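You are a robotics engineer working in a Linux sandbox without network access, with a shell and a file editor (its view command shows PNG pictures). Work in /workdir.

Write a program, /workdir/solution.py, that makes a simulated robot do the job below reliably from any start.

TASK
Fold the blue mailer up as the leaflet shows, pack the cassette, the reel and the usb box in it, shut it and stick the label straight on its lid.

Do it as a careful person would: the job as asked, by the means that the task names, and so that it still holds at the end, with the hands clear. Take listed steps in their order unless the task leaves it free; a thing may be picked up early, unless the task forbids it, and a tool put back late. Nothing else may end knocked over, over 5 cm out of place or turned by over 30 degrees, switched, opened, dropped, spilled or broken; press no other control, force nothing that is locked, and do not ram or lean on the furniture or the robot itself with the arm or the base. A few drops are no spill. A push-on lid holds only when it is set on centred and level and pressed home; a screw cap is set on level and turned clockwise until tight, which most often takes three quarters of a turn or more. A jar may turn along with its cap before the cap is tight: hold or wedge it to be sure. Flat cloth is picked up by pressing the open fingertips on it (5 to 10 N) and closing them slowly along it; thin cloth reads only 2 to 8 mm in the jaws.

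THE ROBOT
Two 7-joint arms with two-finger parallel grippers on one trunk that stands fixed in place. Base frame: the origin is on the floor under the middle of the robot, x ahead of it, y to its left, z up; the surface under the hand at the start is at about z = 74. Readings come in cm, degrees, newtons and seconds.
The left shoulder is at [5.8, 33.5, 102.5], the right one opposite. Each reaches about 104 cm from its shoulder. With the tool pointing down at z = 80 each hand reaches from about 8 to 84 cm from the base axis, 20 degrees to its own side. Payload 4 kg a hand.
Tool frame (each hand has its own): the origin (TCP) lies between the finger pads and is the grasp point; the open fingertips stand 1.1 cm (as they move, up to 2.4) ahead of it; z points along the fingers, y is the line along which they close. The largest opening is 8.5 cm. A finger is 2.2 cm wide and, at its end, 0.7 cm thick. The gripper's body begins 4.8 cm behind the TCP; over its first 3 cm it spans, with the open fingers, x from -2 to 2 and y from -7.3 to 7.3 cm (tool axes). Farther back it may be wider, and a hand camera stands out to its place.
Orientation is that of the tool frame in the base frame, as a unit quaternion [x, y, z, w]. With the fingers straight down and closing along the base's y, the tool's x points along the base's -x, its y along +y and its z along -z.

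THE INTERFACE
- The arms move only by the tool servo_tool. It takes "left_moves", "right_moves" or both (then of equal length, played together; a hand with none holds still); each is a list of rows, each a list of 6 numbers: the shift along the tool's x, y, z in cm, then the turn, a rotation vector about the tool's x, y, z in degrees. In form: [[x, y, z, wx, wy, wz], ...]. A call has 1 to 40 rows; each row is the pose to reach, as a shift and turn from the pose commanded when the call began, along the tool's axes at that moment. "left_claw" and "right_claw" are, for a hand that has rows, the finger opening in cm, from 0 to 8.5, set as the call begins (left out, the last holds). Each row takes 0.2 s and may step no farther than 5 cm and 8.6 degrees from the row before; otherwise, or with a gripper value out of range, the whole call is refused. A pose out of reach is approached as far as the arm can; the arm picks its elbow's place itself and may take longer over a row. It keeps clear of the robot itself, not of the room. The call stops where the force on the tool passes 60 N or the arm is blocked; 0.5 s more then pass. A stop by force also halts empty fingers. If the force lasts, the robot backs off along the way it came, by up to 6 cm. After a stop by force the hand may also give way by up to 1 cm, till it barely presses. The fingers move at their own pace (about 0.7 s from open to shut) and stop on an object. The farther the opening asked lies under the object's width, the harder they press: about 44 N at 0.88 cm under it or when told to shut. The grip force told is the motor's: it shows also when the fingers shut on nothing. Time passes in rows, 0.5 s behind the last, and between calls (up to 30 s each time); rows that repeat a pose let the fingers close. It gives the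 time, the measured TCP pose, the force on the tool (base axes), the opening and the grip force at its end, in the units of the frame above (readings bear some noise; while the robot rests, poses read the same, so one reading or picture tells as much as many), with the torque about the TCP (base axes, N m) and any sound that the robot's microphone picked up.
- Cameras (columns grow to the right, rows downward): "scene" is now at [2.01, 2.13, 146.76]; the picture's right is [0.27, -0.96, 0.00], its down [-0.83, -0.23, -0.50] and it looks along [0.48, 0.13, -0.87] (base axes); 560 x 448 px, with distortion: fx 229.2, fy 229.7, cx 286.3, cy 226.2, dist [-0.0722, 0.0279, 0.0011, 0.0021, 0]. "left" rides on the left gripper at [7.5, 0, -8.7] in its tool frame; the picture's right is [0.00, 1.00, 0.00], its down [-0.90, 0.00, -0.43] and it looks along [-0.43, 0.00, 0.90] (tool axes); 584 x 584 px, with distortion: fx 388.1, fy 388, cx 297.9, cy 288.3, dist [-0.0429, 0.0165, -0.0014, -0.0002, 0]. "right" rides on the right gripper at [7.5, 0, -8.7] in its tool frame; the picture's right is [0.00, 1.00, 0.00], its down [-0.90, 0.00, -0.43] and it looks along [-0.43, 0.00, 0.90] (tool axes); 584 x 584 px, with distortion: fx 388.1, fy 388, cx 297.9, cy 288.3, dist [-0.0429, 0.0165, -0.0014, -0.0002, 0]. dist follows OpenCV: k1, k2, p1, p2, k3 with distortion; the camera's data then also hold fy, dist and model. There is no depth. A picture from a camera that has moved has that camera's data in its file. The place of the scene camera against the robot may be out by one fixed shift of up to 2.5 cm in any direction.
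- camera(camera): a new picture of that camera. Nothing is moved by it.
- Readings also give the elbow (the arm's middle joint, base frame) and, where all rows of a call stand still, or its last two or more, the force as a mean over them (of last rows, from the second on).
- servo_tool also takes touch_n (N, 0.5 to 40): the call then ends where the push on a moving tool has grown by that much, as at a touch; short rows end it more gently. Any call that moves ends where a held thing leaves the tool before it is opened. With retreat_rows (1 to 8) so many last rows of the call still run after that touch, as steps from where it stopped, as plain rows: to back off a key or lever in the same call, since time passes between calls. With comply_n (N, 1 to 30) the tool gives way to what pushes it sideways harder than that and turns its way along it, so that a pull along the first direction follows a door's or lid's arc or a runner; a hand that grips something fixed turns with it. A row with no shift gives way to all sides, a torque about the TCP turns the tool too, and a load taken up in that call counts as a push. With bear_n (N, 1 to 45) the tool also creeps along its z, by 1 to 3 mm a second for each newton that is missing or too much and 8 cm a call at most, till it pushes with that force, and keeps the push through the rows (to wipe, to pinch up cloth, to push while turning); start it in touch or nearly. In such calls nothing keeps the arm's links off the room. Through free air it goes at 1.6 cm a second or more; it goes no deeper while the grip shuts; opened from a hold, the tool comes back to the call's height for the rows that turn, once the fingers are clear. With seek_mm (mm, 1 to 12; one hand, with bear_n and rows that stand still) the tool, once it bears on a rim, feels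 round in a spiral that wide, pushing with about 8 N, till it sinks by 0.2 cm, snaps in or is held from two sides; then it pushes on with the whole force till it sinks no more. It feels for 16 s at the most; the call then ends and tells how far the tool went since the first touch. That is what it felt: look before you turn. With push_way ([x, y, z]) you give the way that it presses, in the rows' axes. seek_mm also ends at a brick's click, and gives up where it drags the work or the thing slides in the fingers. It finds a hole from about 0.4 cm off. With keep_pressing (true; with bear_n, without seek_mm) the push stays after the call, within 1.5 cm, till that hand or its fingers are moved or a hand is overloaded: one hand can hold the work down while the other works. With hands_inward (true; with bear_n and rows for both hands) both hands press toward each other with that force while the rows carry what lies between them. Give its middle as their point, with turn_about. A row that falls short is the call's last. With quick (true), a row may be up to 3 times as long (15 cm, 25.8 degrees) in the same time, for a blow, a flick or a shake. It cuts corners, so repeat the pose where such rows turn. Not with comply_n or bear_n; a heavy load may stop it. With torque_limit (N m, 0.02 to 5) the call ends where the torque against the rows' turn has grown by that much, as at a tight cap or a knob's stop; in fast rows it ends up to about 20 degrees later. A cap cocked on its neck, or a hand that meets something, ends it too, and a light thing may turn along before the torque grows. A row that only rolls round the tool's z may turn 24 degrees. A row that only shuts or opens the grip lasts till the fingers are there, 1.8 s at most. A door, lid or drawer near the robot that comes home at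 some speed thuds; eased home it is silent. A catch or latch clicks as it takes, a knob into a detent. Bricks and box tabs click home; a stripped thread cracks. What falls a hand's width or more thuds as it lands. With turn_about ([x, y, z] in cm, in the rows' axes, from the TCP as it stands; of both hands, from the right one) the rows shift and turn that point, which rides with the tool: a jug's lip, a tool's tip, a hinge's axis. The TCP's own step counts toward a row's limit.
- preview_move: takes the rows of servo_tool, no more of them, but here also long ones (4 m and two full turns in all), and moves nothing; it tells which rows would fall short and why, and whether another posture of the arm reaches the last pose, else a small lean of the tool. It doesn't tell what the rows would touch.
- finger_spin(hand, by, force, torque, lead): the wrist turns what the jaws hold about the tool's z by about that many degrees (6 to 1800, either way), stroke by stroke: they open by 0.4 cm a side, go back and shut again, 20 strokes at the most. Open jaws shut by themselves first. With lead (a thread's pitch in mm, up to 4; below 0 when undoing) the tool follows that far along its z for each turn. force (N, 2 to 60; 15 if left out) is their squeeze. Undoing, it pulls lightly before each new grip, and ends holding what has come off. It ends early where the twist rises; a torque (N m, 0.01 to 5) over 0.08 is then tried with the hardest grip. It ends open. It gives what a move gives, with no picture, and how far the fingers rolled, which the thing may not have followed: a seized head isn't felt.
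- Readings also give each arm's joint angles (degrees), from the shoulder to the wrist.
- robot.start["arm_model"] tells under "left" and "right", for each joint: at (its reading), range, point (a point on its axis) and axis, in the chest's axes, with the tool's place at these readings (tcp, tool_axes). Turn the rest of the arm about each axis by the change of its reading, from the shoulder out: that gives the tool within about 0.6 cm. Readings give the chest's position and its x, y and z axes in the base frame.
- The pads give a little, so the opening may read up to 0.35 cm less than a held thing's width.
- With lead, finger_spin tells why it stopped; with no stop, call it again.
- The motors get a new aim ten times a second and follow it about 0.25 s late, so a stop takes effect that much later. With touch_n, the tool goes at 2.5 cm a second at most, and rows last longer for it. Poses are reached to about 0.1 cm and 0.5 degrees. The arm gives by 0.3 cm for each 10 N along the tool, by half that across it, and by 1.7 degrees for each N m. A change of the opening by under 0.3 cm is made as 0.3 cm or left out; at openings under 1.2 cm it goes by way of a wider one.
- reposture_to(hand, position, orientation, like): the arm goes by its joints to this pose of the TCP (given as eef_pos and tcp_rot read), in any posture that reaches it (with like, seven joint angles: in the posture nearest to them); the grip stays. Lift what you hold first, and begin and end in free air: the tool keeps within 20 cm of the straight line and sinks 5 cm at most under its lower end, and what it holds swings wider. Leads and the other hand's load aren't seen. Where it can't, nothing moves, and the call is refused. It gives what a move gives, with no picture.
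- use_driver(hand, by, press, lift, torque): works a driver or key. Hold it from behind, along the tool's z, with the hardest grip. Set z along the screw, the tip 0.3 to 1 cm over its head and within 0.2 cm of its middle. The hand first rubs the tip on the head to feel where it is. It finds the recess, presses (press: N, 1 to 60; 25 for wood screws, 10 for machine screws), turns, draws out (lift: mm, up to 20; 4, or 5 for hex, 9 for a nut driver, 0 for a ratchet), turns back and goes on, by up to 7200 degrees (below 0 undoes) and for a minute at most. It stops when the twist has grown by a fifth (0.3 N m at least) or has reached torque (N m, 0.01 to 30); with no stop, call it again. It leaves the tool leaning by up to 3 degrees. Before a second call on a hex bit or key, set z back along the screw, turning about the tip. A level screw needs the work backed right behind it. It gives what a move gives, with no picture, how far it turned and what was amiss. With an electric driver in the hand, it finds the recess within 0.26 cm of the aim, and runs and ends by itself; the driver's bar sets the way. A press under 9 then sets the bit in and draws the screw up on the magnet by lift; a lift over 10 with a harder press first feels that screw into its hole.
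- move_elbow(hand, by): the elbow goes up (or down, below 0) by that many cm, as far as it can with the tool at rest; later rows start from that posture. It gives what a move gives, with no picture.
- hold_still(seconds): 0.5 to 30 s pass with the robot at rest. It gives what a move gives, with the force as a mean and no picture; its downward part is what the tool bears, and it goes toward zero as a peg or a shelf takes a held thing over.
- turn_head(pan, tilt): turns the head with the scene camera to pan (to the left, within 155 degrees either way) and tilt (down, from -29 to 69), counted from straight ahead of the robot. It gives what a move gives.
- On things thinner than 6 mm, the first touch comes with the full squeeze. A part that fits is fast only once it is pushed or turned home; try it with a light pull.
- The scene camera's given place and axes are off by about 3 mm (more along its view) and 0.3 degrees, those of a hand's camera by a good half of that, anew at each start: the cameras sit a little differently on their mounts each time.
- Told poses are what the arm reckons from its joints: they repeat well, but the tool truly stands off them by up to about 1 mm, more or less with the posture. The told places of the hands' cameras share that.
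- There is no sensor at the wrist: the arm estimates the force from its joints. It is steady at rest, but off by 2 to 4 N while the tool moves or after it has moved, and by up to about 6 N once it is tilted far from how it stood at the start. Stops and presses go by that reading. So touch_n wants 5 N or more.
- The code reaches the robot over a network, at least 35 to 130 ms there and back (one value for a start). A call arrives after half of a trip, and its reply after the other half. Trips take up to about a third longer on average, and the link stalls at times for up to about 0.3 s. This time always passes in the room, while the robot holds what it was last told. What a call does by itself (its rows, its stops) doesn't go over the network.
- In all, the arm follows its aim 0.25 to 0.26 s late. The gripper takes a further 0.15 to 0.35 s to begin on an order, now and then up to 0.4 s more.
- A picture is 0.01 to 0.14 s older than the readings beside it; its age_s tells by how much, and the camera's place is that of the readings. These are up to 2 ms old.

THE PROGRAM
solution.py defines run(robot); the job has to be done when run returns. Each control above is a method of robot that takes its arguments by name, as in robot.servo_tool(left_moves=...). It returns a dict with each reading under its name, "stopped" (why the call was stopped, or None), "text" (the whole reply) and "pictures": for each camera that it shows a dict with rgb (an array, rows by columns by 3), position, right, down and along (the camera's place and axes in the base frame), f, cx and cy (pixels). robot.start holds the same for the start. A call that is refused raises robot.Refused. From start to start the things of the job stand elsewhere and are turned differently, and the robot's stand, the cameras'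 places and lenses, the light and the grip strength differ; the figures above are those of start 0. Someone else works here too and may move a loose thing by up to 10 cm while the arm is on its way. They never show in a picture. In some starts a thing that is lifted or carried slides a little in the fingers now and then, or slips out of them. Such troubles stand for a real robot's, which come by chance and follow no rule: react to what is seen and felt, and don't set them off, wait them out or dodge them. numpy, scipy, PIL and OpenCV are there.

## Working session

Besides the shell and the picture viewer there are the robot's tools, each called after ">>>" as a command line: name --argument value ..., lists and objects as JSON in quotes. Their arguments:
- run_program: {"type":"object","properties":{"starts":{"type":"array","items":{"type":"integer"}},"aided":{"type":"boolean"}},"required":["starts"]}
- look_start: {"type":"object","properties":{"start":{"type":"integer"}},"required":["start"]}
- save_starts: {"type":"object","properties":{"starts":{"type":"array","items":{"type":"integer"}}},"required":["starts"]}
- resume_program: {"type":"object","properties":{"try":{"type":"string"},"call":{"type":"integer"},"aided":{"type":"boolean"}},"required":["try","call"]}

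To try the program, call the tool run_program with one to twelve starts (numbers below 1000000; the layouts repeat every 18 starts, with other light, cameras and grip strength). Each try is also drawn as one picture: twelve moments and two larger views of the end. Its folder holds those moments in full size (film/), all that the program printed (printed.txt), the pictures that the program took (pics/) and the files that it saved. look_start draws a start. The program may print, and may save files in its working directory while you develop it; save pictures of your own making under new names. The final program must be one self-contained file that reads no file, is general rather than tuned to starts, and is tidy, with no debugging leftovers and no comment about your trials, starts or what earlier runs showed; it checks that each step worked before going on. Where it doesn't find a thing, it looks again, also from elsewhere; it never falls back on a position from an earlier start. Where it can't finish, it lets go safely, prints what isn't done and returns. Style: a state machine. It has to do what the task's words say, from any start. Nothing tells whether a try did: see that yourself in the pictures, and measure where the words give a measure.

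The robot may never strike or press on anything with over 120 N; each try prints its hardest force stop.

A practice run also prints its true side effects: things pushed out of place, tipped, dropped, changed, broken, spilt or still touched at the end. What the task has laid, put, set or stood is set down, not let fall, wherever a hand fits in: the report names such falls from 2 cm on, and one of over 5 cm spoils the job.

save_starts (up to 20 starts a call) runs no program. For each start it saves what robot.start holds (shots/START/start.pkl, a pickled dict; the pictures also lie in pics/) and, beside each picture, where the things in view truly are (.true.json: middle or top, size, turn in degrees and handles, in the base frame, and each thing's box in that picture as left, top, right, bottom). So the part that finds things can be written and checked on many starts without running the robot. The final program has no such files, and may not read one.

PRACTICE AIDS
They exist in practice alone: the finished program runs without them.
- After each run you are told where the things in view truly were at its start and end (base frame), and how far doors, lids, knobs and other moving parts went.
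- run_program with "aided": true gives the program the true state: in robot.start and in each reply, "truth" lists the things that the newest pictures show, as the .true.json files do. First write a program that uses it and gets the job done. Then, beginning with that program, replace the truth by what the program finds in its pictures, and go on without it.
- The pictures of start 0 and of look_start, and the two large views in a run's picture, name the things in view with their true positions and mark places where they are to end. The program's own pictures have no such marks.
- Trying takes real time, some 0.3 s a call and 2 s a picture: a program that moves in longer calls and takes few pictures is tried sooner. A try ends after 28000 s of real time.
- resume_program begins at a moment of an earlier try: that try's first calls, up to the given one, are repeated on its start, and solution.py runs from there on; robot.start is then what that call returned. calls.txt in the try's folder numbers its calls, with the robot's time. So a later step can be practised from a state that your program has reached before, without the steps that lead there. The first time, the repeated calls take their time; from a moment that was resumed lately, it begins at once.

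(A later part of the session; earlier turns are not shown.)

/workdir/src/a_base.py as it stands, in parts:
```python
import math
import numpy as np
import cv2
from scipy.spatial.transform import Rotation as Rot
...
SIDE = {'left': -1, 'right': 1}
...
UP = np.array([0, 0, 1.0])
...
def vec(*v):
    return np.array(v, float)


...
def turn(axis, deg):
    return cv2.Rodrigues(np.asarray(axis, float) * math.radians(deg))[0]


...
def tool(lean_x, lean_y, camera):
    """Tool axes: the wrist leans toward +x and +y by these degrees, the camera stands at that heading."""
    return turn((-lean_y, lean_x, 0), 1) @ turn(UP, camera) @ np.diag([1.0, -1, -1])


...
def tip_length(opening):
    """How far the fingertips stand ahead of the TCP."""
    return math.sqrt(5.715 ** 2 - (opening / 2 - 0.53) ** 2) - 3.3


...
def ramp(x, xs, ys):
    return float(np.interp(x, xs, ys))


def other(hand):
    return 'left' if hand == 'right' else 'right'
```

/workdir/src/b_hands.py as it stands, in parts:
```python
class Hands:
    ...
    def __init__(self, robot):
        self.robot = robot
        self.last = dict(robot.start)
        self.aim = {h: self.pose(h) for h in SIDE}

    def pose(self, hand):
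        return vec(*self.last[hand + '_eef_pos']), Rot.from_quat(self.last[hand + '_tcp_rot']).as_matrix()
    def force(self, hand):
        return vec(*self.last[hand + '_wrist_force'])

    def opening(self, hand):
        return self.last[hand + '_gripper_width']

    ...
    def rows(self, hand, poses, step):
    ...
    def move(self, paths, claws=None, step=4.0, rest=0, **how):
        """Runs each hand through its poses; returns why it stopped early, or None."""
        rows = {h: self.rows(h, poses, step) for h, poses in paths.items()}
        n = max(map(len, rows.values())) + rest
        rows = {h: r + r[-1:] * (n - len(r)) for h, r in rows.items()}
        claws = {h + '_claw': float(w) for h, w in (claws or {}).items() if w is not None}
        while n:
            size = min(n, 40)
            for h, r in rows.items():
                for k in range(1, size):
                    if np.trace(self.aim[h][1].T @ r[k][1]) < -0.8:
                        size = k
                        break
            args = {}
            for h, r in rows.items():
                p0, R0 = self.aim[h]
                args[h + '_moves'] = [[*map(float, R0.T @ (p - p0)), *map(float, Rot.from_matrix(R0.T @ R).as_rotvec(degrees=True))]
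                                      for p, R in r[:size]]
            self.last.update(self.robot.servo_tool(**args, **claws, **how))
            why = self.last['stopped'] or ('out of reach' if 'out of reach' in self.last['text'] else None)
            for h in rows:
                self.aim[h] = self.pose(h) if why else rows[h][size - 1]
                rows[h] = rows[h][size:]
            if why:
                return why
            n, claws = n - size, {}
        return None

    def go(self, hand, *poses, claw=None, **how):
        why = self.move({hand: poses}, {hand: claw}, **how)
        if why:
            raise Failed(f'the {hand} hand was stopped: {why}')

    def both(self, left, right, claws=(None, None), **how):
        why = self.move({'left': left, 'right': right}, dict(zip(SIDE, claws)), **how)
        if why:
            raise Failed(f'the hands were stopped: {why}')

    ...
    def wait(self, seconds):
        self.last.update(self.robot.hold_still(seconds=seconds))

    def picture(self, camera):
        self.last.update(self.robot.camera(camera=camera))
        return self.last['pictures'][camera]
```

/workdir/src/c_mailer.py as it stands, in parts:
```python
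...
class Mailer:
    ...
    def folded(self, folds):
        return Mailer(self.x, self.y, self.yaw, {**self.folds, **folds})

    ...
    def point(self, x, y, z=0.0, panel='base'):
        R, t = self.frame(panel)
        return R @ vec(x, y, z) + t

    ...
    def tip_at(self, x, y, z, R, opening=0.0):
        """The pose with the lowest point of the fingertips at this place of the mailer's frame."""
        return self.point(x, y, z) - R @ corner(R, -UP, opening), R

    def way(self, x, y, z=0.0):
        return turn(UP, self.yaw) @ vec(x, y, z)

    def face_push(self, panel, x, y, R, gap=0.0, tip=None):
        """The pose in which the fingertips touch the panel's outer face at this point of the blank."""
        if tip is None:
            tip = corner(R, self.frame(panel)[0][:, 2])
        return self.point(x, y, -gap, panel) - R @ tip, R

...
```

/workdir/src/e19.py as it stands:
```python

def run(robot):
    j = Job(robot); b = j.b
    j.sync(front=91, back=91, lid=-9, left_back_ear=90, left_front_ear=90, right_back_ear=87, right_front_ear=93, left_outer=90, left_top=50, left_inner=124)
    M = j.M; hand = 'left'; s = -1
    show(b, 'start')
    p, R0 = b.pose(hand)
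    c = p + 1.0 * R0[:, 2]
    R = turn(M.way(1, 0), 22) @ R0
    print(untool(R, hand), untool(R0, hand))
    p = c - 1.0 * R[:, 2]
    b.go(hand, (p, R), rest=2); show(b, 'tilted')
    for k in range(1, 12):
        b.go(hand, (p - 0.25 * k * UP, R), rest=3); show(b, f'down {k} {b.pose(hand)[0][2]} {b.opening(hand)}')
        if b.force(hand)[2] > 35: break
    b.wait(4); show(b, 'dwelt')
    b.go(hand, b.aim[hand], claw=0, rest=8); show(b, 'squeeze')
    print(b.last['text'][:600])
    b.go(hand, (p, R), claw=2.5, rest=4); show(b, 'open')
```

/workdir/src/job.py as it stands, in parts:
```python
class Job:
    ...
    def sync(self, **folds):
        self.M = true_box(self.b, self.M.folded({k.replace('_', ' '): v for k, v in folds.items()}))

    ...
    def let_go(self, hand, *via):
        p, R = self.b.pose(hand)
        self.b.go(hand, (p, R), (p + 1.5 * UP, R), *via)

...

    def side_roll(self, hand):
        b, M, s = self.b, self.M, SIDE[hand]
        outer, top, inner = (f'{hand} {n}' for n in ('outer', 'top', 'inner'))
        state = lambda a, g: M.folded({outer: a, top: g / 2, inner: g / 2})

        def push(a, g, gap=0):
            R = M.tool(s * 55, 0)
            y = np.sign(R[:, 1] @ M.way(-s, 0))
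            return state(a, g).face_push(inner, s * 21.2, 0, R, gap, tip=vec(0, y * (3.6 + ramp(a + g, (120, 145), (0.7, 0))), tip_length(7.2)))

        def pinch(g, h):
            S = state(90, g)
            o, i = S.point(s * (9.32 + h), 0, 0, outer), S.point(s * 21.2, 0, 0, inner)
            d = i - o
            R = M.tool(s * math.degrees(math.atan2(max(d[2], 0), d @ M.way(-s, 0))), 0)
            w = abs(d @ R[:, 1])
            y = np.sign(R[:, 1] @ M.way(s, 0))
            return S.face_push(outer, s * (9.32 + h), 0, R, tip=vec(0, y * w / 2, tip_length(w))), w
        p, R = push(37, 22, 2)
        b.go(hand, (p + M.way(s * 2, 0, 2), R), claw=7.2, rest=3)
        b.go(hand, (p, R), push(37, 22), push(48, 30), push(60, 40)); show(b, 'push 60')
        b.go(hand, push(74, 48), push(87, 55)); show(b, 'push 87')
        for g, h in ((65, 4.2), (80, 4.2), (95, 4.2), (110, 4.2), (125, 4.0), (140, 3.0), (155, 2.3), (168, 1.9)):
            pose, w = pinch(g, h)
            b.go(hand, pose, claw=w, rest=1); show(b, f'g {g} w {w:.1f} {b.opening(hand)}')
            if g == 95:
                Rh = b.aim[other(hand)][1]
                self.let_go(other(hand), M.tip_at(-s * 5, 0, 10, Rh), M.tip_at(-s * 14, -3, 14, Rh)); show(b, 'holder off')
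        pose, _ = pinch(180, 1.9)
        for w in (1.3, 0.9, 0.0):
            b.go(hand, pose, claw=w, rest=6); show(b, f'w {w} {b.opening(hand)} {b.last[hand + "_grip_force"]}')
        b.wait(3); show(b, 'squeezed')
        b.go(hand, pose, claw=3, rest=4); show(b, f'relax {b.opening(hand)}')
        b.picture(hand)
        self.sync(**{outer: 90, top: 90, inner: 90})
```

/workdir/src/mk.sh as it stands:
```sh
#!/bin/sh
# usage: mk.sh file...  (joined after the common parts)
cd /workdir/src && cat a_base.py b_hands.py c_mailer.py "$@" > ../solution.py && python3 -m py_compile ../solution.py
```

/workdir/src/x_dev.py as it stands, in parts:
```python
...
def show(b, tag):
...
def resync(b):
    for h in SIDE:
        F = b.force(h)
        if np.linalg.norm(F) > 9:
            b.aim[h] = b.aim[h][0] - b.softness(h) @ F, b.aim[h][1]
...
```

>>> resume_program --try "031_start6" --call 84 --aided true

```text
start 6: the program crashed; ended at 222 s after 5 calls; force stops 0; side effects: tm mailer left side is still touched; tm mailer left inner is still touched; picture: runs/032_start6/film.png
truly, at the start (base frame, cm): blue mailer middle [45.4, 0.3, 74.1], turned -85.0 degrees; cassette middle [76.5, -14.7, 74.8], turned -70.0 degrees; blue mailer inside top [45.8, 0.3, 74.3], turned -85.0 degrees; reel middle [45.3, -29.3, 74.8], turned -78.0 degrees; usb box middle [64.8, -19.9, 74.8], turned 152.0 degrees; label middle [50.0, 43.0, 81.5], turned -73.0 degrees; blue mailer left back ear middle [53.0, 12.6, 74.1], turned to 0.0 degrees (shut 90.0, open 0.0); blue mailer left outer wall middle [44.2, 12.9, 74.1], turned to -0.0 degrees (shut 90.0, open 0.0); blue mailer left wall top middle [43.8, 16.4, 74.1], turned to 0.0 degrees (shut 90.0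, open 0.0); blue mailer left lid wing middle [61.9, 12.6, 74.1], turned to 0.0 degrees (shut 90.0, open 0.0); blue mailer left inner wall middle [43.5, 19.9, 74.1], turned to 0.0 degrees (shut 90.0, open 0.0); blue mailer back wall middle [54.2, 1.2, 74.1], turned to -0.0 degrees (shut 90.0, open 0.0); blue mailer right inner wall middle [47.2, -19.3, 74.1], turned to 0.0 degrees (shut 90.0, open 0.0); blue mailer lid middle [62.9, 2.0, 74.1], turned to -0.0 degrees (shut 90.0, open 0.0); blue mailer right wall top middle [46.9, -15.8, 74.1], turned to 0.0 degrees (shut 90.0, open 0.0); blue mailer left front ear middle [35.5, 10.9, 74.1], turned to -0.0 degrees (shut 90.0, open 0.0)
truly, at the end (base frame, cm): blue mailer middle [46.3, 0.8, 74.1], turned -83.0 degrees; cassette middle [76.5, -14.7, 74.8], turned -70.0 degrees; blue mailer inside top [46.7, 0.9, 74.3], turned -83.0 degrees; reel middle [45.3, -29.3, 74.8], turned -78.0 degrees; blue mailer left outer wall middle [45.2, 10.1, 77.4], turned to 90.4 degrees (shut 90.0, open 0.0); blue mailer left inner wall middle [45.3, 9.3, 77.9], turned to 122.1 degrees (shut 90.0, open 0.0); blue mailer left front ear middle [42.2, 9.4, 77.2], turned to 90.0 degrees (shut 90.0, open 0.0); blue mailer left wall top middle [45.2, 9.8, 80.9], turned to 53.7 degrees (shut 90.0, open 0.0); blue mailer left back ear middle [48.3, 10.1, 77.2], turned to 90.0 degrees (shut 90.0, open 0.0); blue mailer front wall middle [40.7, 0.2, 77.4], turned to 91.3 degrees (shut 90.0, open 0.0); blue mailer right lid wing middle [53.7, -9.0, 86.1], turned to 1.1 degrees (shut 90.0, open 0.0); blue mailer back wall middle [51.8, 1.5, 77.4], turned to 91.3 degrees (shut 90.0, open 0.0); blue mailer left lid wing middle [51.3, 12.1, 86.1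], turned to 0.4 degrees (shut 90.0, open 0.0); blue mailer right front ear middle [44.2, -8.3, 77.2], turned to 92.6 degrees (shut 90.0, open 0.0); blue mailer lid middle [52.5, 1.6, 86.1], turned to -9.5 degrees (shut 90.0, open 0.0); blue mailer right back ear middle [50.4, -7.9, 77.2], turned to 86.4 degrees (shut 90.0, open 0.0)
truly, parts that move: blue mailer left back ear turns from 90 (shut) to 0 (open) degrees: 0 at the start, 0 to 90.6 on the way, 90 at the end; blue mailer left outer wall turns from 90 (shut) to 0 (open) degrees: -0 at the start, -0 to 90.4 on the way, 90.4 at the end; blue mailer left wall top turns from 90 (shut) to 0 (open) degrees: 0 at the start, 0 to 53.7 on the way, 53.7 at the end; blue mailer left lid wing turns from 90 (shut) to 0 (open) degrees: 0 at the start, 0 to 0.5 on the way, 0.4 at the end; blue mailer left inner wall turns from 90 (shut) to 0 (open) degrees: 0 at the start, 0 to 126.4 on the way, 122.1 at the end; blue mailer back wall turns from 90 (shut) to 0 (open) degrees: -0 at the start, -0 to 92.4 on the way, 91.3 at the end; blue mailer right inner wall turns from 90 (shut) to 0 (open) degrees: 0 at the start, 0 to 0 on the way, 0 at the end; blue mailer lid turns from 90 (shut) to 0 (open) degrees: -0 at the start, -21 to 2.1 on the way, -9.5 at the end
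214 start: back=91 front=91 LBE=90 LFE=90 LI=124 LO=90 LT=49 lid=-9 RBE=86 RFE=93 | 45.9,0.8,-82.7 t0 | lF[-1,0,0]L[0,0,0] rF[-1,1,2]L[0,0,0] 
[ -21.80661835   -3.02445633 -172.50268951] [ 1.48934722e-02 -2.28672081e-01 -1.72547148e+02]
216 tilted: back=91 front=91 LBE=90 LFE=90 LI=123 LO=90 LT=52 lid=-10 RBE=86 RFE=93 | 46.3,0.8,-83.3 t0 | lF[1,1,3]L[-1,0,2] rF[0,1,2]L[0,0,0] 
218 down 1 78.16 1.28: back=91 front=91 LBE=90 LFE=90 LI=123 LO=90 LT=52 lid=-10 RBE=86 RFE=93 | 46.3,0.8,-83.2 t0 | lF[1,0,4]L[0,1,2] rF[0,1,2]L[0,0,0] 
219 down 2 77.92 1.31: back=91 front=91 LBE=90 LFE=90 LI=122 LO=90 LT=53 lid=-10 RBE=86 RFE=93 | 46.3,0.8,-83.3 t0 | lF[0,0,4]L[0,1,3] rF[0,1,2]L[0,0,0] 
220 down 3 77.66 1.28: back=91 front=91 LBE=90 LFE=90 LI=122 LO=90 LT=53 lid=-10 RBE=86 RFE=93 | 46.3,0.8,-83.4 t0 | lF[-1,0,4]L[-1,1,2] rF[0,1,2]L[0,0,0] 
Traceback (most recent call last):
  File "solution.py", line 513, in run
    b.go(hand, (p - 0.25 * k * UP, R), rest=3); show(b, f'down {k} {b.pose(hand)[0][2]} {b.opening(hand)}')
    ~~~~^^^^^^^^^^^^^^^^^^^^^^^^^^^^^^^^^^^^^^
  File "solution.py", line 155, in go
    raise Failed(f'the {hand} hand was stopped: {why}')
<run_path>.Failed: the left hand was stopped: stopped in row 3 (left hand): the held thing left the tool; the commanded pose is now the measured one
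```

```bash
cd /workdir/src; sed -i 's/b.go(hand, (p - 0.25 \* k \* UP, R), rest=3); show/print(b.move({hand: [(p - 0.25 * k * UP, R)]}, rest=3) or "", end=""); show/; s/b.go(hand, b.aim\[hand\], claw=0, rest=8)/b.move({hand: [b.aim[hand]]}, {hand: 0}, rest=8)/; s/for k in range(1, 12)/for k in range(3, 14)/' e19.py; ./mk.sh x_dev.py job.py e19.py
```

```text
(no output)
```

>>> resume_program --try "031_start6" --call 84 --aided true

```text
start 6: the program ran to its end; ended at 239 s after 14 calls; force stops 0; side effects: tm mailer left side is still touched; tm mailer left inner is still touched; picture: runs/033_start6/film.png
truly, at the start (base frame, cm): blue mailer middle [45.4, 0.3, 74.1], turned -85.0 degrees; cassette middle [76.5, -14.7, 74.8], turned -70.0 degrees; blue mailer inside top [45.8, 0.3, 74.3], turned -85.0 degrees; reel middle [45.3, -29.3, 74.8], turned -78.0 degrees; usb box middle [64.8, -19.9, 74.8], turned 152.0 degrees; label middle [50.0, 43.0, 81.5], turned -73.0 degrees; blue mailer left back ear middle [53.0, 12.6, 74.1], turned to 0.0 degrees (shut 90.0, open 0.0); blue mailer left outer wall middle [44.2, 12.9, 74.1], turned to -0.0 degrees (shut 90.0, open 0.0); blue mailer left wall top middle [43.8, 16.4, 74.1], turned to 0.0 degrees (shut 90.0, open 0.0); blue mailer left lid wing middle [61.9, 12.6, 74.1], turned to 0.0 degrees (shut 90.0, open 0.0); blue mailer left inner wall middle [43.5, 19.9, 74.1], turned to 0.0 degrees (shut 90.0, open 0.0); blue mailer back wall middle [54.2, 1.2, 74.1], turned to -0.0 degrees (shut 90.0, open 0.0); blue mailer right inner wall middle [47.2, -19.3, 74.1], turned to 0.0 degrees (shut 90.0, open 0.0); blue mailer lid middle [62.9, 2.0, 74.1], turned to -0.0 degrees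 (shut 90.0, open 0.0); blue mailer right wall top middle [46.9, -15.8, 74.1], turned to 0.0 degrees (shut 90.0, open 0.0); blue mailer left front ear middle [35.5, 10.9, 74.1], turned to -0.0 degrees (shut 90.0, open 0.0)
truly, at the end (base frame, cm): blue mailer middle [46.2, 1.4, 74.8], turned -83.0 degrees; cassette middle [76.5, -14.7, 74.8], turned -70.0 degrees; blue mailer inside top [46.6, 1.4, 75.0], turned -83.0 degrees; reel middle [45.3, -29.3, 74.8], turned -78.0 degrees; blue mailer left inner wall middle [45.4, 9.1, 79.0], turned to 107.8 degrees (shut 90.0, open 0.0); blue mailer left outer wall middle [45.2, 10.6, 78.5], turned to 89.2 degrees (shut 90.0, open 0.0); blue mailer left front ear middle [42.2, 9.8, 78.4], turned to 89.5 degrees (shut 90.0, open 0.0); blue mailer left wall top middle [45.4, 10.2, 81.9], turned to 56.6 degrees (shut 90.0, open 0.0); blue mailer front wall middle [40.9, 0.6, 78.3], turned to 91.3 degrees (shut 90.0, open 0.0); blue mailer back wall middle [51.9, 2.0, 77.8], turned to 91.2 degrees (shut 90.0, open 0.0); blue mailer right lid wing middle [54.3, -8.8, 86.1], turned to 1.1 degrees (shut 90.0, open 0.0); blue mailer right front ear middle [44.4, -7.9, 77.6], turned to 92.6 degrees (shut 90.0, open 0.0); blue mailer lid middle [53.1, 1.7, 86.5], turned to -9.7 degrees (shut 90.0, open 0.0); blue mailer right back ear middle [50.5, -7.4, 77.4], turned to 86.4 degrees (shut 90.0, open 0.0); blue mailer right outer wall middle [47.8, -11.1, 74.4], turned to 1.9 degrees (shut 90.0, open 0.0); blue mailer right wall top middle [48.2, -14.7, 74.4], turned to 0.7 degrees (shut 90.0, open 0.0)
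truly, parts that move: blue mailer left back ear turns from 90 (shut) to 0 (open) degrees: 0 at the start, 0 to 0 on the way, 0 at the end; blue mailer left outer wall turns from 90 (shut) to 0 (open) degrees: -0 at the start, -0 to 90.4 on the way, 89.2 at the end; blue mailer left wall top turns from 90 (shut) to 0 (open) degrees: 0 at the start, 0 to 69.5 on the way, 56.6 at the end; blue mailer left lid wing turns from 90 (shut) to 0 (open) degrees: 0 at the start, 0 to 0 on the way, 0 at the end; blue mailer left inner wall turns from 90 (shut) to 0 (open) degrees: 0 at the start, 0 to 124.5 on the way, 107.8 at the end; blue mailer back wall turns from 90 (shut) to 0 (open) degrees: -0 at the start, -0 to 91.3 on the way, 91.2 at the end; blue mailer right inner wall turns from 90 (shut) to 0 (open) degrees: 0 at the start, 0 to 0 on the way, 0 at the end; blue mailer lid turns from 90 (shut) to 0 (open) degrees: -0 at the start, -9.7 to -0 on the way, -9.7 at the end
,-83.6 t0 | lF[1,-1,2]L[0,0,0] rF[0,0,2]L[0,0,0] 
219 down 4 77.44 1.28: back=91 front=91 LFE=90 LI=122 LO=90 LT=54 lid=-10 RBE=86 RFE=93 RW=1 | 46.3,0.8,-83.4 t0 | lF[-1,0,4]L[0,1,3] rF[0,-1,2]L[0,0,0] 
220 down 5 77.24 1.28: back=91 front=91 LFE=90 LI=122 LO=90 LT=54 lid=-10 RBE=86 RFE=93 RW=1 | 46.3,0.8,-83.5 t0 | lF[-1,0,4]L[0,1,4] rF[0,-1,2]L[0,0,0] 
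222 down 6 77.09 1.28: back=91 front=91 LFE=90 LI=122 LO=90 LT=55 lid=-10 RBE=86 RFE=93 RW=1 | 46.3,0.8,-83.5 t0 | lF[0,0,8]L[-1,2,6] rF[0,-1,1]L[0,0,0] 
223 down 7 77.03 1.28: back=91 front=91 LFE=90 LI=118 LO=90 LT=58 lid=-10 RBE=86 RFE=93 RW=1 | 46.3,0.8,-83.5 t0 | lF[-2,2,13]L[-2,2,11] rF[0,-1,2]L[0,0,0] 
224 down 8 76.97 1.28: back=91 front=91 LFE=90 LI=112 LO=90 LT=65 lid=-10 RBE=86 RFE=93 RW=1 | 46.3,0.8,-83.7 t0 | lF[-2,0,15]L[-3,3,15] rF[0,-1,2]L[0,0,0] 
226 down 9 76.94 1.28: back=91 front=91 LFE=90 LI=109 LO=90 LT=68 lid=-10 RBE=86 RFE=93 RW=1 | 46.3,0.8,-83.7 t0 | lF[-3,1,20]L[-4,4,21] rF[0,-1,2]L[0,0,0] 
227 down 10 76.91 1.31: back=91 front=91 LFE=90 LI=107 LO=90 LT=70 lid=-10 RBE=86 RFE=93 RW=1 | 46.3,0.8,-83.7 t0 | lF[-4,2,28]L[-5,5,26] rF[0,-1,2]L[-1,0,1] 
229 down 11 76.9 1.31: back=91 front=91 LFE=90 LI=107 LO=90 LT=70 lid=-10 RBE=86 RFE=93 RW=1 | 46.3,0.8,-83.6 t0 | lF[-5,2,32]L[-6,6,32] rF[0,-1,2]L[-1,0,1] 
230 down 12 76.89 1.36: back=91 front=91 LFE=90 LI=107 LO=90 LT=70 lid=-10 RBE=86 RFE=93 RW=1 | 46.3,0.8,-83.5 t0 | lF[-7,3,36]L[-8,6,37] rF[0,-1,2]L[-1,0,1] 
234 dwelt: back=91 front=91 LFE=90 LI=107 LO=90 LT=70 lid=-10 RBE=86 RFE=93 RW=1 | 46.3,0.8,-83.6 t0 | lF[-6,3,36]L[-8,6,37] rF[0,-1,2]L[-1,0,1] 
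237 squeeze: back=91 front=91 LFE=90 LI=111 LO=90 LT=69 lid=-10 RBE=86 RFE=93 RW=1 | 46.2,0.6,-84.2 t0 | lF[-4,6,36]L[-7,8,37] rF[0,1,2]L[-1,0,1] 
time_s: 237.2
left_eef_pos: [44.5, 9.53, 76.88]
left_tcp_rot: [-0.063, 0.981, 0.009, 0.184]
left_wrist_force: [-4.3, 5.5, 36.3]
left_mean force: [-5.94, 4.61, 35.9]
left_torque: [-0.02, 1.53, -0.42]
left_gripper_width: 0.96
left_grip_force: 42.7
left_joint angles: [64.8, 42.1, 32.3, 122.3, 138.7, -7.8, -9.4]
left_elbow: [18.69, 7.49, 133.51]
right_eef_pos: [44.51, -12.95, 90.66]
right_tcp_rot: [0.32, 0.941, 0.098, -0.046]
right_wrist_force: [0.3, 1.2, 1.8]
right_mean force: [0.26, 0.39, 1.69]
right_torque: [-0.28, -0.09, 0.12]
right_gripper_width: 0.0
right_grip_force: 35.1
right_joint angles:
239 open: back=91 front=91 LFE=90 LI=108 LO=89 LT=57 lid=-10 RBE=86 RFE=93 RO=2 RW=1 | 46.3,1.3,-83.5 t3 | lF[0,-2,0]L[1,-1,-1] rF[1,1,2]L[0,0,0]
```

```bash
cd /workdir/src; python3 - <<'E'
s=open('job.py').read()
s=s[:s.index("    def side_roll(self, hand):")]+'''    def side_roll(self, hand):
        b, M, s = self.b, self.M, SIDE[hand]
        outer, top, inner = (f'{hand} {n}' for n in ('outer', 'top', 'inner'))
        state = lambda a, g: M.folded({outer: a, top: min(g / 2, 42), inner: g - min(g / 2, 42)})
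        y0 = 2.2

        def push(a, g, gap=0):
            R = M.tool(s * 55, 0)
            y = np.sign(R[:, 1] @ M.way(-s, 0))
            return state(a, g).face_push(inner, s * 21.2, y0, R, gap, tip=vec(0, y * (3.6 + ramp(a + g, (120, 145), (0.7, 0))), tip_length(7.2)))

        def pinch(g, h, tilt=0):
            S = state(90, g)
            o, i = S.point(s * (9.32 + h), 0, 0, outer), S.point(s * 21.2, 0, 0, inner)
            d = i - o
            lean = math.degrees(math.atan2(max(d[2], 0), d @ M.way(-s, 0))) if g < 150 else 0
            R = turn(M.way(0, 1), s * lean) @ M.tool(0, -tilt)
            w = abs(d @ R[:, 1])
            y = np.sign(R[:, 1] @ M.way(s, 0))
            return S.face_push(outer, s * (9.32 + h), y0, R, tip=vec(0, y * w / 2, tip_length(w))), w
        p, R = push(37, 22, 2)
        b.go(hand, (p + M.way(s * 2, 0, 2), R), claw=7.2, rest=3)
        b.go(hand, (p, R), push(37, 22), push(48, 30), push(60, 40)); show(b, 'push 60')
        b.go(hand, push(74, 48), push(87, 55)); show(b, 'push 87')
        for g, h, tilt in ((65, 4.2, 0), (80, 4.2, 0), (95, 4.2, 0), (110, 4.2, 0), (125, 4.0, 8), (140, 3.0, 20), (155, 2.4, 33), (168, 2.1, 33)):
            pose, w = pinch(g, h, tilt)
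            b.go(hand, pose, claw=w, rest=1); show(b, f'g {g} w {w:.1f} {b.opening(hand)}')
            if g == 95:
                Rh = b.aim[other(hand)][1]
                self.let_go(other(hand), M.tip_at(-s * 5, 0, 10, Rh), M.tip_at(-s * 14, -3, 14, Rh)); show(b, 'holder off')
        (p, R), _ = pinch(180, 2.0, 33)
        p += M.way(-s * 0.2, 0)
        b.go(hand, (p, R), claw=1.25, rest=4); show(b, f'w {b.opening(hand)}')
        for k in range(1, 9):
            print(b.move({hand: [(p - 0.3 * k * UP, R)]}, rest=3) or "", end=""); show(b, f'down {k} {b.pose(hand)[0][2]} {b.opening(hand)}')
            if b.force(hand)[2] > 33: break
        b.wait(2); show(b, 'dwelt')
        b.move({hand: [b.aim[hand]]}, {hand: 0}, rest=8); show(b, 'squeeze')
        b.go(hand, (p, R), claw=2.5, rest=4); show(b, 'open')
        b.picture(hand)
        self.sync(**{outer: 90, top: 90, inner: 90})
'''
open('job.py','w').write(s)
E
cat > e20.py <<'E'

def run(robot):
    j = Job(robot); b = j.b; resync(b)
    j.sync(front=91, back=91, lid=-9, left_back_ear=90, left_front_ear=90, right_back_ear=87, right_front_ear=93)
    if 'truth' not in b.last: b.both([j.M.tip_at(-22,0,20,j.M.tool(-55,0)), j.M.tip_at(-22,0,7,j.M.tool(-55,0))], [j.M.tip_at(3,0.7,20,j.M.tool(13,-1,-135)), j.M.tip_at(3,0.7,0.3,j.M.tool(13,-1,-135))], (0,0)); show(b, 'init')
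    j.side_roll('left')
E
./mk.sh x_dev.py job.py e20.py; cd /tmp; python3 /workdir/src/fake.py 45.8 0.5 -86 | cut -c1-260 | head -22; grep " 19[0-9]\.[0-9] s" /workdir/runs/031_start6/calls.txt
```

```text
3 init: r:lid/link+ 0.1[1.8,0.4,0.6]
8 g 65 w 6.9 6.8645457271003405: l:left wing/box -0.1[-6.6,2.2,6.3]
13 holder off: h:link-/link+ 0.9
14 g 110 w 5.2 5.24074432886694: l:lid/box -0.1[-6.8,2.2,4.7], l:tuck/box 0.4
18 g 155 w 2.7 2.7205695044972193: l:left inner/palm 0.3, l:left outer/link+ 0.3, l:left top/link+ 0.3
19 g 168 w 1.7 1.7222245932139744: l:left inner/palm 0.1[-8.6,2.2,2.3], l:left top/palm 0.2[-8.6,2.2,2.3]
20 w 1.25: l:left inner/palm -0.1[-8.9,2.2,2.2], l:left top/palm -0.1[-8.9,2.2,2.2]
22 down 1 77.87360708075421 1.25: l:left inner/palm -0.1[-8.9,2.2,1.9], l:left outer/palm 0.2[-8.9,2.2,1.9], l:left top/palm 0.0[-8.9,2.2,1.9]
23 down 2 77.57360708075421 1.25: l:left front ear/palm 0.3, l:left outer/palm 0.1[-8.9,2.2,1.6], l:left top/palm -0.1[-8.9,2.2,1.6]
25 down 3 77.2736070807542 1.25: l:left front ear/palm 0.0[-8.9,2.2,1.3]
26 down 4 76.9736070807542 1.25: l:left top/palm -0.1[-8.9,2.2,1.0]
29 down 6 76.37360708075421 1.25: l:left inner/link- -0.1[-8.9,2.2,0.4], l:left top/palm 0.0[-8.9,2.2,0.4]
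30 down 7 76.07360708075421 1.25: l:left top/palm -0.1[-8.9,2.2,0.1]
32 down 8 75.7736070807542 1.25: l:left inner/palm -0.1[-8.9,2.2,-0.2]
36 squeeze: l:left back ear/link+ 0.2, l:left outer/link+ -0.1[-8.9,2.2,-0.2]
69 190.6 s servo_tool
70 193.2 s servo_tool
71 194.5 s servo_tool
72 195.9 s servo_tool
73 198.0 s servo_tool
74 198.9 s servo_tool
```

```bash
cd /workdir/src; python3 - <<'E'
s=open('job.py').read()
s=s.replace("""            R = M.tool(s * 55, 0)
            y = np.sign(R[:, 1] @ M.way(-s, 0))""","""            R = turn(M.way(0, 1), s * 55) @ M.tool(0, -10)
            y = np.sign(R[:, 1] @ M.way(-s, 0))""")
s=s.replace("((65, 4.2, 0), (80, 4.2, 0), (95, 4.2, 0), (110, 4.2, 0), (125, 4.0, 8), (140, 3.0, 20), (155, 2.4, 33), (168, 2.1, 33))","((65, 4.2, 10), (80, 4.2, 10), (95, 4.2, 10), (110, 4.2, 10), (125, 4.0, 14), (140, 3.2, 22), (155, 2.7, 33), (168, 2.4, 33))")
s=s.replace("(p, R), _ = pinch(180, 2.0, 33)","(p, R), _ = pinch(180, 2.2, 33)")
open('job.py','w').write(s)
E
./mk.sh x_dev.py job.py e20.py; cd /tmp; python3 /workdir/src/fake.py 45.8 0.5 -86 | cut -c1-260 | head -6
```

```text
3 init: r:lid/link+ 0.1[1.8,0.4,0.6]
18 g 155 w 2.7 2.7205695044972193: l:left outer/link+ 0.3, l:left top/link+ 0.4
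19 g 168 w 1.7 1.7222245932139744: l:left inner/palm 0.4, l:left top/palm 0.4
21 w 1.25: l:left inner/palm 0.2[-8.9,2.2,2.4], l:left top/palm 0.1[-8.9,2.2,2.4]
22 down 1 78.0736070807542 1.25: l:left inner/palm -0.1[-8.9,2.2,2.1], l:left outer/palm 0.4, l:left top/palm -0.1[-8.9,2.2,2.1]
23 down 2 77.7736070807542 1.25: l:left outer/palm 0.1[-8.9,2.2,1.8], l:left top/palm -0.1[-8.9,2.2,1.8]
```

>>> resume_program --try "031_start6" --call 71 --aided true

```text
start 6: the program crashed; ended at 204 s after 7 calls; force stops 0; side effects: tm mailer left inner is still touched; picture: runs/034_start6/film.png
truly, at the start (base frame, cm): blue mailer middle [45.4, 0.3, 74.1], turned -85.0 degrees; cassette middle [76.5, -14.7, 74.8], turned -70.0 degrees; blue mailer inside top [45.8, 0.3, 74.3], turned -85.0 degrees; reel middle [45.3, -29.3, 74.8], turned -78.0 degrees; usb box middle [64.8, -19.9, 74.8], turned 152.0 degrees; label middle [50.0, 43.0, 81.5], turned -73.0 degrees; blue mailer left back ear middle [53.0, 12.6, 74.1], turned to 0.0 degrees (shut 90.0, open 0.0); blue mailer left outer wall middle [44.2, 12.9, 74.1], turned to -0.0 degrees (shut 90.0, open 0.0); blue mailer left wall top middle [43.8, 16.4, 74.1], turned to 0.0 degrees (shut 90.0, open 0.0); blue mailer left lid wing middle [61.9, 12.6, 74.1], turned to 0.0 degrees (shut 90.0, open 0.0); blue mailer left inner wall middle [43.5, 19.9, 74.1], turned to 0.0 degrees (shut 90.0, open 0.0); blue mailer back wall middle [54.2, 1.2, 74.1], turned to -0.0 degrees (shut 90.0, open 0.0); blue mailer right inner wall middle [47.2, -19.3, 74.1], turned to 0.0 degrees (shut 90.0, open 0.0); blue mailer lid middle [62.9, 2.0, 74.1], turned to -0.0 degrees (shut 90.0, open 0.0); blue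 mailer right wall top middle [46.9, -15.8, 74.1], turned to 0.0 degrees (shut 90.0, open 0.0); blue mailer left front ear middle [35.5, 10.9, 74.1], turned to -0.0 degrees (shut 90.0, open 0.0)
truly, at the end (base frame, cm): blue mailer middle [46.0, 0.3, 74.1], turned -83.0 degrees; blue mailer inside top [46.4, 0.3, 74.3], turned -83.0 degrees; reel middle [45.3, -29.3, 74.8], turned -78.0 degrees; usb box middle [64.8, -19.9, 74.8], turned 152.0 degrees; label middle [50.0, 43.0, 81.5], turned -73.0 degrees; blue mailer left wall top middle [44.9, 9.2, 80.9], turned to 45.2 degrees (shut 90.0, open 0.0); blue mailer left inner wall middle [45.3, 5.8, 80.9], turned to 49.3 degrees (shut 90.0, open 0.0); blue mailer left back ear middle [47.9, 9.6, 77.2], turned to 89.8 degrees (shut 90.0, open 0.0); blue mailer left outer wall middle [44.8, 9.5, 77.4], turned to 90.3 degrees (shut 90.0, open 0.0); blue mailer left front ear middle [41.9, 8.7, 77.2], turned to 91.6 degrees (shut 90.0, open 0.0); blue mailer left lid wing middle [50.7, 11.6, 86.1], turned to 0.4 degrees (shut 90.0, open 0.0); blue mailer back wall middle [51.5, 1.0, 77.4], turned to 91.6 degrees (shut 90.0, open 0.0); blue mailer front wall middle [40.5, -0.5, 77.4], turned to 92.2 degrees (shut 90.0, open 0.0); blue mailer lid middle [52.1, 1.0, 86.1], turned to -8.6 degrees (shut 90.0, open 0.0); blue mailer right back ear middle [50.2, -8.4, 77.2], turned to 86.6 degrees (shut 90.0, open 0.0); blue mailer right front ear middle [44.2, -8.9, 77.2], turned to 92.8 degrees (shut 90.0, open 0.0)
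truly, parts that move: blue mailer left back ear turns from 90 (shut) to 0 (open) degrees: 0 at the start, 0 to 90.5 on the way, 89.8 at the end; blue mailer left outer wall turns from 90 (shut) to 0 (open) degrees: -0 at the start, -0 to 90.4 on the way, 90.3 at the end; blue mailer left wall top turns from 90 (shut) to 0 (open) degrees: 0 at the start, 0 to 46 on the way, 45.2 at the end; blue mailer left lid wing turns from 90 (shut) to 0 (open) degrees: 0 at the start, 0 to 0.5 on the way, 0.4 at the end; blue mailer left inner wall turns from 90 (shut) to 0 (open) degrees: 0 at the start, 0 to 51.3 on the way, 49.3 at the end; blue mailer back wall turns from 90 (shut) to 0 (open) degrees: -0 at the start, -0 to 92.4 on the way, 91.6 at the end; blue mailer right inner wall turns from 90 (shut) to 0 (open) degrees: 0 at the start, 0 to 0 on the way, 0 at the end; blue mailer lid turns from 90 (shut) to 0 (open) degrees: -0 at the start, -21 to 2.1 on the way, -8.6 at the end
198 push 60: back=92 front=92 LBE=89 LFE=92 LI=20 LO=67 LT=8 RBE=87 RFE=93 | 46.0,0.6,-82.5 t0 | lF[2,3,-1]L[0,-2,-2] rF[2,-4,15]L[3,-4,16] 
199 push 87: back=92 front=92 LBE=90 LFE=92 LI=35 LO=90 LT=18 RBE=87 RFE=93 | 46.0,0.6,-82.6 t0 | lF[0,4,-1]L[-1,0,0] rF[2,-3,15]L[3,-4,15] 
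200 g 65 w 6.9 6.91: back=92 front=92 LBE=90 LFE=92 LI=39 LO=90 LT=27 lid=-8 RBE=87 RFE=93 | 46.0,0.6,-82.5 t0 | lF[0,5,1]L[-1,1,0] rF[2,-4,16]L[3,-4,16] 
201 g 80 w 6.4 6.27: back=92 front=92 LBE=90 LFE=92 LI=46 LO=90 LT=37 lid=-8 RBE=87 RFE=93 | 46.0,0.6,-82.6 t0 | lF[-2,5,1]L[-2,2,0] rF[2,-3,15]L[3,-4,16] 
203 g 95 w 5.9 5.73: back=92 front=92 LBE=90 LFE=92 LI=51 LO=90 LT=46 lid=-8 RBE=87 RFE=93 | 46.0,0.6,-82.3 t0 | lF[-2,5,1]L[-3,1,0] rF[2,-3,15]L[3,-4,16] 
Traceback (most recent call last):
  File "solution.py", line 511, in run
    j.side_roll('left')
    ~~~~~~~~~~~^^^^^^^^
  File "solution.py", line 494, in side_roll
    self.let_go(other(hand), M.tip_at(-s * 5, 0, 10, Rh), M.tip_at(-s * 14, -3, 14, Rh)); show(b, 'holder off')
    ~~~~~~~~~~~^^^^^^^^^^^^^^^^^^^^^^^^^^^^^^^^^^^^^^^^^^^^^^^^^^^^^^^^^^^^^^^^^^^^^^^^^
  File "solution.py", line 331, in let_go
    self.b.go(hand, (p, R), (p + 1.5 * UP, R), *via)
    ~~~~~~~~~^^^^^^^^^^^^^^^^^^^^^^^^^^^^^^^^^^^^^^^
  File "solution.py", line 155, in go
    raise Failed(f'the {hand} hand was stopped: {why}')
<run_path>.Failed: the right hand was stopped: stopped in row 4 (left hand): the held thing left the tool; the commanded pose is now the measured one
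```

```bash
cd /workdir/src; python3 - <<'E'
s=open('b_hands.py').read()
old=s[s.index("            why = self.last['stopped'] or"):s.index("        return None\n\n    def go(")]
new="""            why = self.last['stopped'] or ('out of reach' if 'out of reach' in self.last['text'] else None)
            slid = why and re.search(r'row (\\d+).*held thing left', why)
            if slid and not self.carrying:
                size, why = int(slid[1]) - 1, None
            for h in rows:
                self.aim[h] = self.pose(h) if why or slid else rows[h][size - 1]
                rows[h] = rows[h][size:]
            if why:
                return why
            n, claws = n - size, {}
"""
s=s.replace(old,new).replace("        self.aim = {h: self.pose(h) for h in SIDE}\n","        self.aim = {h: self.pose(h) for h in SIDE}\n        self.carrying = False\n")
open('b_hands.py','w').write(s)
s=open('a_base.py').read().replace("import math\n","import math\nimport re\n")
open('a_base.py','w').write(s)
E
./mk.sh x_dev.py job.py e20.py; grep -n "slid" b_hands.py
```

```text
75:            slid = why and re.search(r'row (\d+).*held thing left', why)
76:            if slid and not self.carrying:
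77:                size, why = int(slid[1]) - 1, None
79:                self.aim[h] = self.pose(h) if why or slid else rows[h][size - 1]
```

>>> resume_program --try "031_start6" --call 71 --aided true

```text
start 6: the program ran to its end; ended at 232 s after 26 calls; force stops 0; side effects: none; picture: runs/035_start6/film.png
truly, at the start (base frame, cm): blue mailer middle [45.4, 0.3, 74.1], turned -85.0 degrees; cassette middle [76.5, -14.7, 74.8], turned -70.0 degrees; blue mailer inside top [45.8, 0.3, 74.3], turned -85.0 degrees; reel middle [45.3, -29.3, 74.8], turned -78.0 degrees; usb box middle [64.8, -19.9, 74.8], turned 152.0 degrees; label middle [50.0, 43.0, 81.5], turned -73.0 degrees; blue mailer left back ear middle [53.0, 12.6, 74.1], turned to 0.0 degrees (shut 90.0, open 0.0); blue mailer left outer wall middle [44.2, 12.9, 74.1], turned to -0.0 degrees (shut 90.0, open 0.0); blue mailer left wall top middle [43.8, 16.4, 74.1], turned to 0.0 degrees (shut 90.0, open 0.0); blue mailer left lid wing middle [61.9, 12.6, 74.1], turned to 0.0 degrees (shut 90.0, open 0.0); blue mailer left inner wall middle [43.5, 19.9, 74.1], turned to 0.0 degrees (shut 90.0, open 0.0); blue mailer back wall middle [54.2, 1.2, 74.1], turned to -0.0 degrees (shut 90.0, open 0.0); blue mailer right inner wall middle [47.2, -19.3, 74.1], turned to 0.0 degrees (shut 90.0, open 0.0); blue mailer lid middle [62.9, 2.0, 74.1], turned to -0.0 degrees (shut 90.0, open 0.0); blue mailer right wall top middle [46.9, -15.8, 74.1], turned to 0.0 degrees (shut 90.0, open 0.0); blue mailer left front ear middle [35.5, 10.9, 74.1], turned to -0.0 degrees (shut 90.0, open 0.0)
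truly, at the end (base frame, cm): blue mailer middle [46.0, 0.4, 74.1], turned -83.0 degrees; cassette middle [76.5, -14.7, 74.8], turned -70.0 degrees; blue mailer inside top [46.4, 0.5, 74.3], turned -83.0 degrees; reel middle [45.3, -29.3, 74.8], turned -78.0 degrees; label middle [50.0, 43.0, 81.5], turned -73.0 degrees; blue mailer left inner wall middle [45.0, 9.0, 77.6], turned to 104.5 degrees (shut 90.0, open 0.0); blue mailer left outer wall middle [44.9, 9.7, 77.4], turned to 89.8 degrees (shut 90.0, open 0.0); blue mailer left wall top middle [44.9, 9.4, 80.7], turned to 74.7 degrees (shut 90.0, open 0.0); blue mailer left front ear middle [41.9, 9.0, 77.2], turned to 89.5 degrees (shut 90.0, open 0.0); blue mailer left lid wing middle [51.1, 11.7, 86.1], turned to 0.4 degrees (shut 90.0, open 0.0); blue mailer back wall middle [51.5, 1.1, 77.4], turned to 90.6 degrees (shut 90.0, open 0.0); blue mailer right lid wing middle [53.6, -9.4, 86.1], turned to 1.1 degrees (shut 90.0, open 0.0); blue mailer front wall middle [40.4, -0.2, 77.4], turned to 91.1 degrees (shut 90.0, open 0.0); blue mailer lid middle [52.4, 1.2, 86.1], turned to -9.9 degrees (shut 90.0, open 0.0); blue mailer right front ear middle [44.0, -8.8, 77.2], turned to 92.5 degrees (shut 90.0, open 0.0); blue mailer right back ear middle [50.1, -8.3, 77.2], turned to 86.3 degrees (shut 90.0, open 0.0)
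truly, parts that move: blue mailer left back ear turns from 90 (shut) to 0 (open) degrees: 0 at the start, 0 to 90.5 on the way, 89.5 at the end; blue mailer left outer wall turns from 90 (shut) to 0 (open) degrees: -0 at the start, -0 to 90.4 on the way, 89.8 at the end; blue mailer left wall top turns from 90 (shut) to 0 (open) degrees: 0 at the start, 0 to 76.8 on the way, 74.7 at the end; blue mailer left lid wing turns from 90 (shut) to 0 (open) degrees: 0 at the start, 0 to 0.5 on the way, 0.4 at the end; blue mailer left inner wall turns from 90 (shut) to 0 (open) degrees: 0 at the start, 0 to 109.4 on the way, 104.5 at the end; blue mailer back wall turns from 90 (shut) to 0 (open) degrees: -0 at the start, -0 to 91.9 on the way, 90.6 at the end; blue mailer right inner wall turns from 90 (shut) to 0 (open) degrees: 0 at the start, 0 to 0 on the way, 0 at the end; blue mailer lid turns from 90 (shut) to 0 (open) degrees: -0 at the start, -9.9 to -0 on the way, -9.9 at the end
0,0.5,-82.6 t0 | lF[1,2,4]L[-1,-2,1] rF[1,0,1]L[0,0,-1] 
208 g 125 w 4.6 4.51: back=91 front=91 LBE=90 LFE=92 LI=59 LO=90 LT=66 lid=-9 RFE=93 RW=1 | 46.1,0.4,-82.8 t0 | lF[-1,-2,2]L[-3,0,3] rF[1,0,1]L[0,0,-1] 
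209 g 140 w 3.7 3.76: back=91 front=91 LBE=89 LFE=92 LI=68 LO=87 LT=73 lid=-9 RFE=93 RW=1 | 46.1,0.4,-82.5 t0 | lF[-1,-2,4]L[-3,0,3] rF[1,0,1]L[0,0,-1] 
211 g 155 w 2.7 2.8: back=91 front=91 LBE=89 LFE=89 LI=81 LO=88 LT=77 lid=-9 RFE=93 RW=1 | 46.0,0.4,-82.4 t0 | lF[-1,-1,0]L[-4,0,3] rF[1,0,1]L[0,0,-1] 
212 g 168 w 1.7 1.04: back=91 front=91 LBE=90 LFE=90 LI=109 LO=90 LT=69 lid=-9 RFE=93 RW=1 | 46.0,0.2,-82.7 t0 | lF[-2,-2,0]L[-4,0,2] rF[1,0,1]L[0,0,-1] 
214 w 1.36: back=91 front=91 LBE=90 LFE=90 LI=106 LO=90 LT=69 lid=-9 RFE=92 RW=1 | 45.9,0.6,-83.0 t0 | lF[-1,-1,1]L[-3,1,2] rF[1,0,1]L[0,0,-1] 
215 down 1 78.11 1.31: back=91 front=91 LBE=90 LFE=90 LI=106 LO=90 LT=70 lid=-9 RFE=92 RW=1 | 45.9,0.6,-83.0 t0 | lF[-1,0,3]L[-4,1,2] rF[1,1,1]L[0,0,-1] 
217 down 2 77.9 1.36: back=91 front=91 LBE=90 LFE=90 LI=106 LO=90 LT=70 lid=-9 RFE=92 RW=1 | 45.9,0.6,-83.0 t0 | lF[-1,0,4]L[-4,0,4] rF[1,0,0]L[0,0,-1] 
219 down 3 77.57 1.31: back=91 front=91 LBE=90 LFE=90 LI=107 LO=90 LT=69 lid=-10 RFE=92 RW=1 | 45.9,0.5,-82.8 t0 | lF[-2,-1,5]L[-4,-1,3] rF[1,0,0]L[0,0,-1] 
220 down 4 77.55 1.31: back=91 front=91 LBE=90 LFE=90 LI=107 LO=90 LT=69 lid=-10 RFE=92 RW=1 | 45.9,0.5,-82.8 t0 | lF[-2,-1,9]L[-6,0,9] rF[1,0,1]L[0,0,-1] 
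221 down 5 77.52 1.31: back=91 front=91 LBE=90 LFE=90 LI=107 LO=90 LT=69 lid=-10 RFE=92 RW=1 | 45.9,0.5,-82.8 t0 | lF[-3,0,14]L[-7,1,15] rF[1,0,1]L[-1,0,0] 
223 down 6 77.48 1.31: back=91 front=91 LBE=90 LFE=90 LI=107 LO=90 LT=69 lid=-10 RFE=92 RW=1 | 45.9,0.5,-82.8 t0 | lF[-5,1,22]L[-8,2,21] rF[1,0,1]L[-1,0,0] 
224 down 7 77.47 1.31: back=91 front=91 LBE=90 LFE=90 LI=107 LO=90 LT=69 lid=-10 RFE=92 RW=1 | 45.9,0.5,-82.8 t0 | lF[-5,2,26]L[-10,3,27] rF[1,0,1]L[-1,0,0] 
225 down 8 77.45 1.31: back=91 front=91 LBE=90 LFE=90 LI=107 LO=90 LT=69 lid=-10 RFE=92 RW=1 | 45.9,0.5,-82.8 t0 | lF[-6,3,33]L[-11,4,33] rF[1,0,1]L[-1,0,0] 
228 dwelt: back=91 front=91 LBE=90 LFE=90 LI=107 LO=90 LT=69 lid=-10 RFE=92 RW=1 | 45.9,0.5,-82.8 t0 | lF[-6,3,32]L[-11,4,33] rF[1,0,1]L[-1,0,0] 
231 squeeze: back=91 front=91 LBE=90 LFE=90 LI=105 LO=90 LT=75 lid=-10 RFE=92 RW=1 | 46.0,0.2,-83.2 t0 | lF[-1,2,32]L[-8,2,31] rF[1,0,1]L[-1,0,0] 
232 open: back=91 front=91 LBE=90 LFE=90 LI=104 LO=90 LT=75 lid=-10 RFE=92 RW=1 | 46.0,0.4,-83.2 t0 | lF[-2,0,-1]L[-3,-1,0] rF[1,0,0]L[0,0,-1]
```

```bash
cd /workdir/runs/035_start6; cut -c1-170 printed.txt | sed -n 1,9p; tail -5 calls.txt; ls pics
```

```text
198 push 60: back=92 front=92 LBE=89 LFE=92 LI=20 LO=67 LT=8 RBE=87 RFE=93 | 46.0,0.6,-82.5 t0 | lF[2,3,-1]L[0,-2,-2] rF[2,-4,15]L[3,-4,16] 
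199 push 87: back=92 front=92 LBE=90 LFE=92 LI=35 LO=90 LT=18 RBE=87 RFE=93 | 46.0,0.6,-82.6 t0 | lF[0,4,-1]L[-1,0,0] rF[2,-3,15]L[3,-4,15] 
200 g 65 w 6.9 6.91: back=92 front=92 LBE=90 LFE=92 LI=39 LO=90 LT=27 lid=-8 RBE=87 RFE=93 | 46.0,0.6,-82.5 t0 | lF[0,5,1]L[-1,1,0] rF[2,-4,16]L[3,-4,16] 
201 g 80 w 6.4 6.27: back=92 front=92 LBE=90 LFE=92 LI=46 LO=90 LT=37 lid=-8 RBE=87 RFE=93 | 46.0,0.6,-82.6 t0 | lF[-2,5,1]L[-2,2,0] rF[2,-3,15]L[3,-4,16] 
203 g 95 w 5.9 5.73: back=92 front=92 LBE=90 LFE=92 LI=51 LO=90 LT=46 lid=-8 RBE=87 RFE=93 | 46.0,0.6,-82.3 t0 | lF[-2,5,1]L[-3,1,0] rF[2,-3,15]L[3,-4,16] 
206 holder off: back=92 front=92 LBE=90 LFE=92 LI=49 LO=90 LT=45 lid=-9 RFE=93 RW=1 | 46.0,0.3,-82.6 t0 | lF[0,2,2]L[-2,-1,2] rF[2,1,2]L[0,-1,0] 
207 g 110 w 5.2 5.31: back=92 front=92 LBE=90 LFE=92 LI=53 LO=90 LT=55 lid=-9 RFE=93 RW=1 | 46.0,0.5,-82.6 t0 | lF[1,2,4]L[-1,-2,1] rF[1,0,1]L[0,0,-1] 
208 g 125 w 4.6 4.51: back=91 front=91 LBE=90 LFE=92 LI=59 LO=90 LT=66 lid=-9 RFE=93 RW=1 | 46.1,0.4,-82.8 t0 | lF[-1,-2,2]L[-3,0,3] rF[1,0,1]L[0,0,-1] 
209 g 140 w 3.7 3.76: back=91 front=91 LBE=89 LFE=92 LI=68 LO=87 LT=73 lid=-9 RFE=93 RW=1 | 46.1,0.4,-82.5 t0 | lF[-1,-2,4]L[-3,0,3] rF[1,0,1]L[0,0,-1] 
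93 225.3 s servo_tool
94 227.9 s hold_still
95 230.7 s servo_tool
96 232.2 s servo_tool
97 232.3 s camera
131_left.json
131_left.png
```

```bash
cd /workdir/src; cat > e21.py <<'E'

def run(robot):
    j = Job(robot); b = j.b; hand = 'left'
    show(b, 'start')
    print(b.last['text'][-400:])
    p, R = b.pose(hand)
    b.go(hand, (p, R), claw=1.6, rest=3); show(b, 'w')
    for k in range(2, 12):
        print(b.move({hand: [(p - 0.3 * k * UP, R)]}, rest=3) or "", end=""); show(b, f'down {k} {b.pose(hand)[0][2]} {b.opening(hand)}')
        if b.force(hand)[2] > 42: break
    b.wait(2); show(b, 'dwelt')
    print(b.last['text'][-400:])
    b.go(hand, (p, R), claw=2.5, rest=4); show(b, 'open')
    b.go(hand, (p + 8 * UP, R)); show(b, 'up')
    b.wait(10); show(b, 'dwelt')
    b.picture(hand)
E
./mk.sh x_dev.py job.py e21.py
```

```text
(no output)
```

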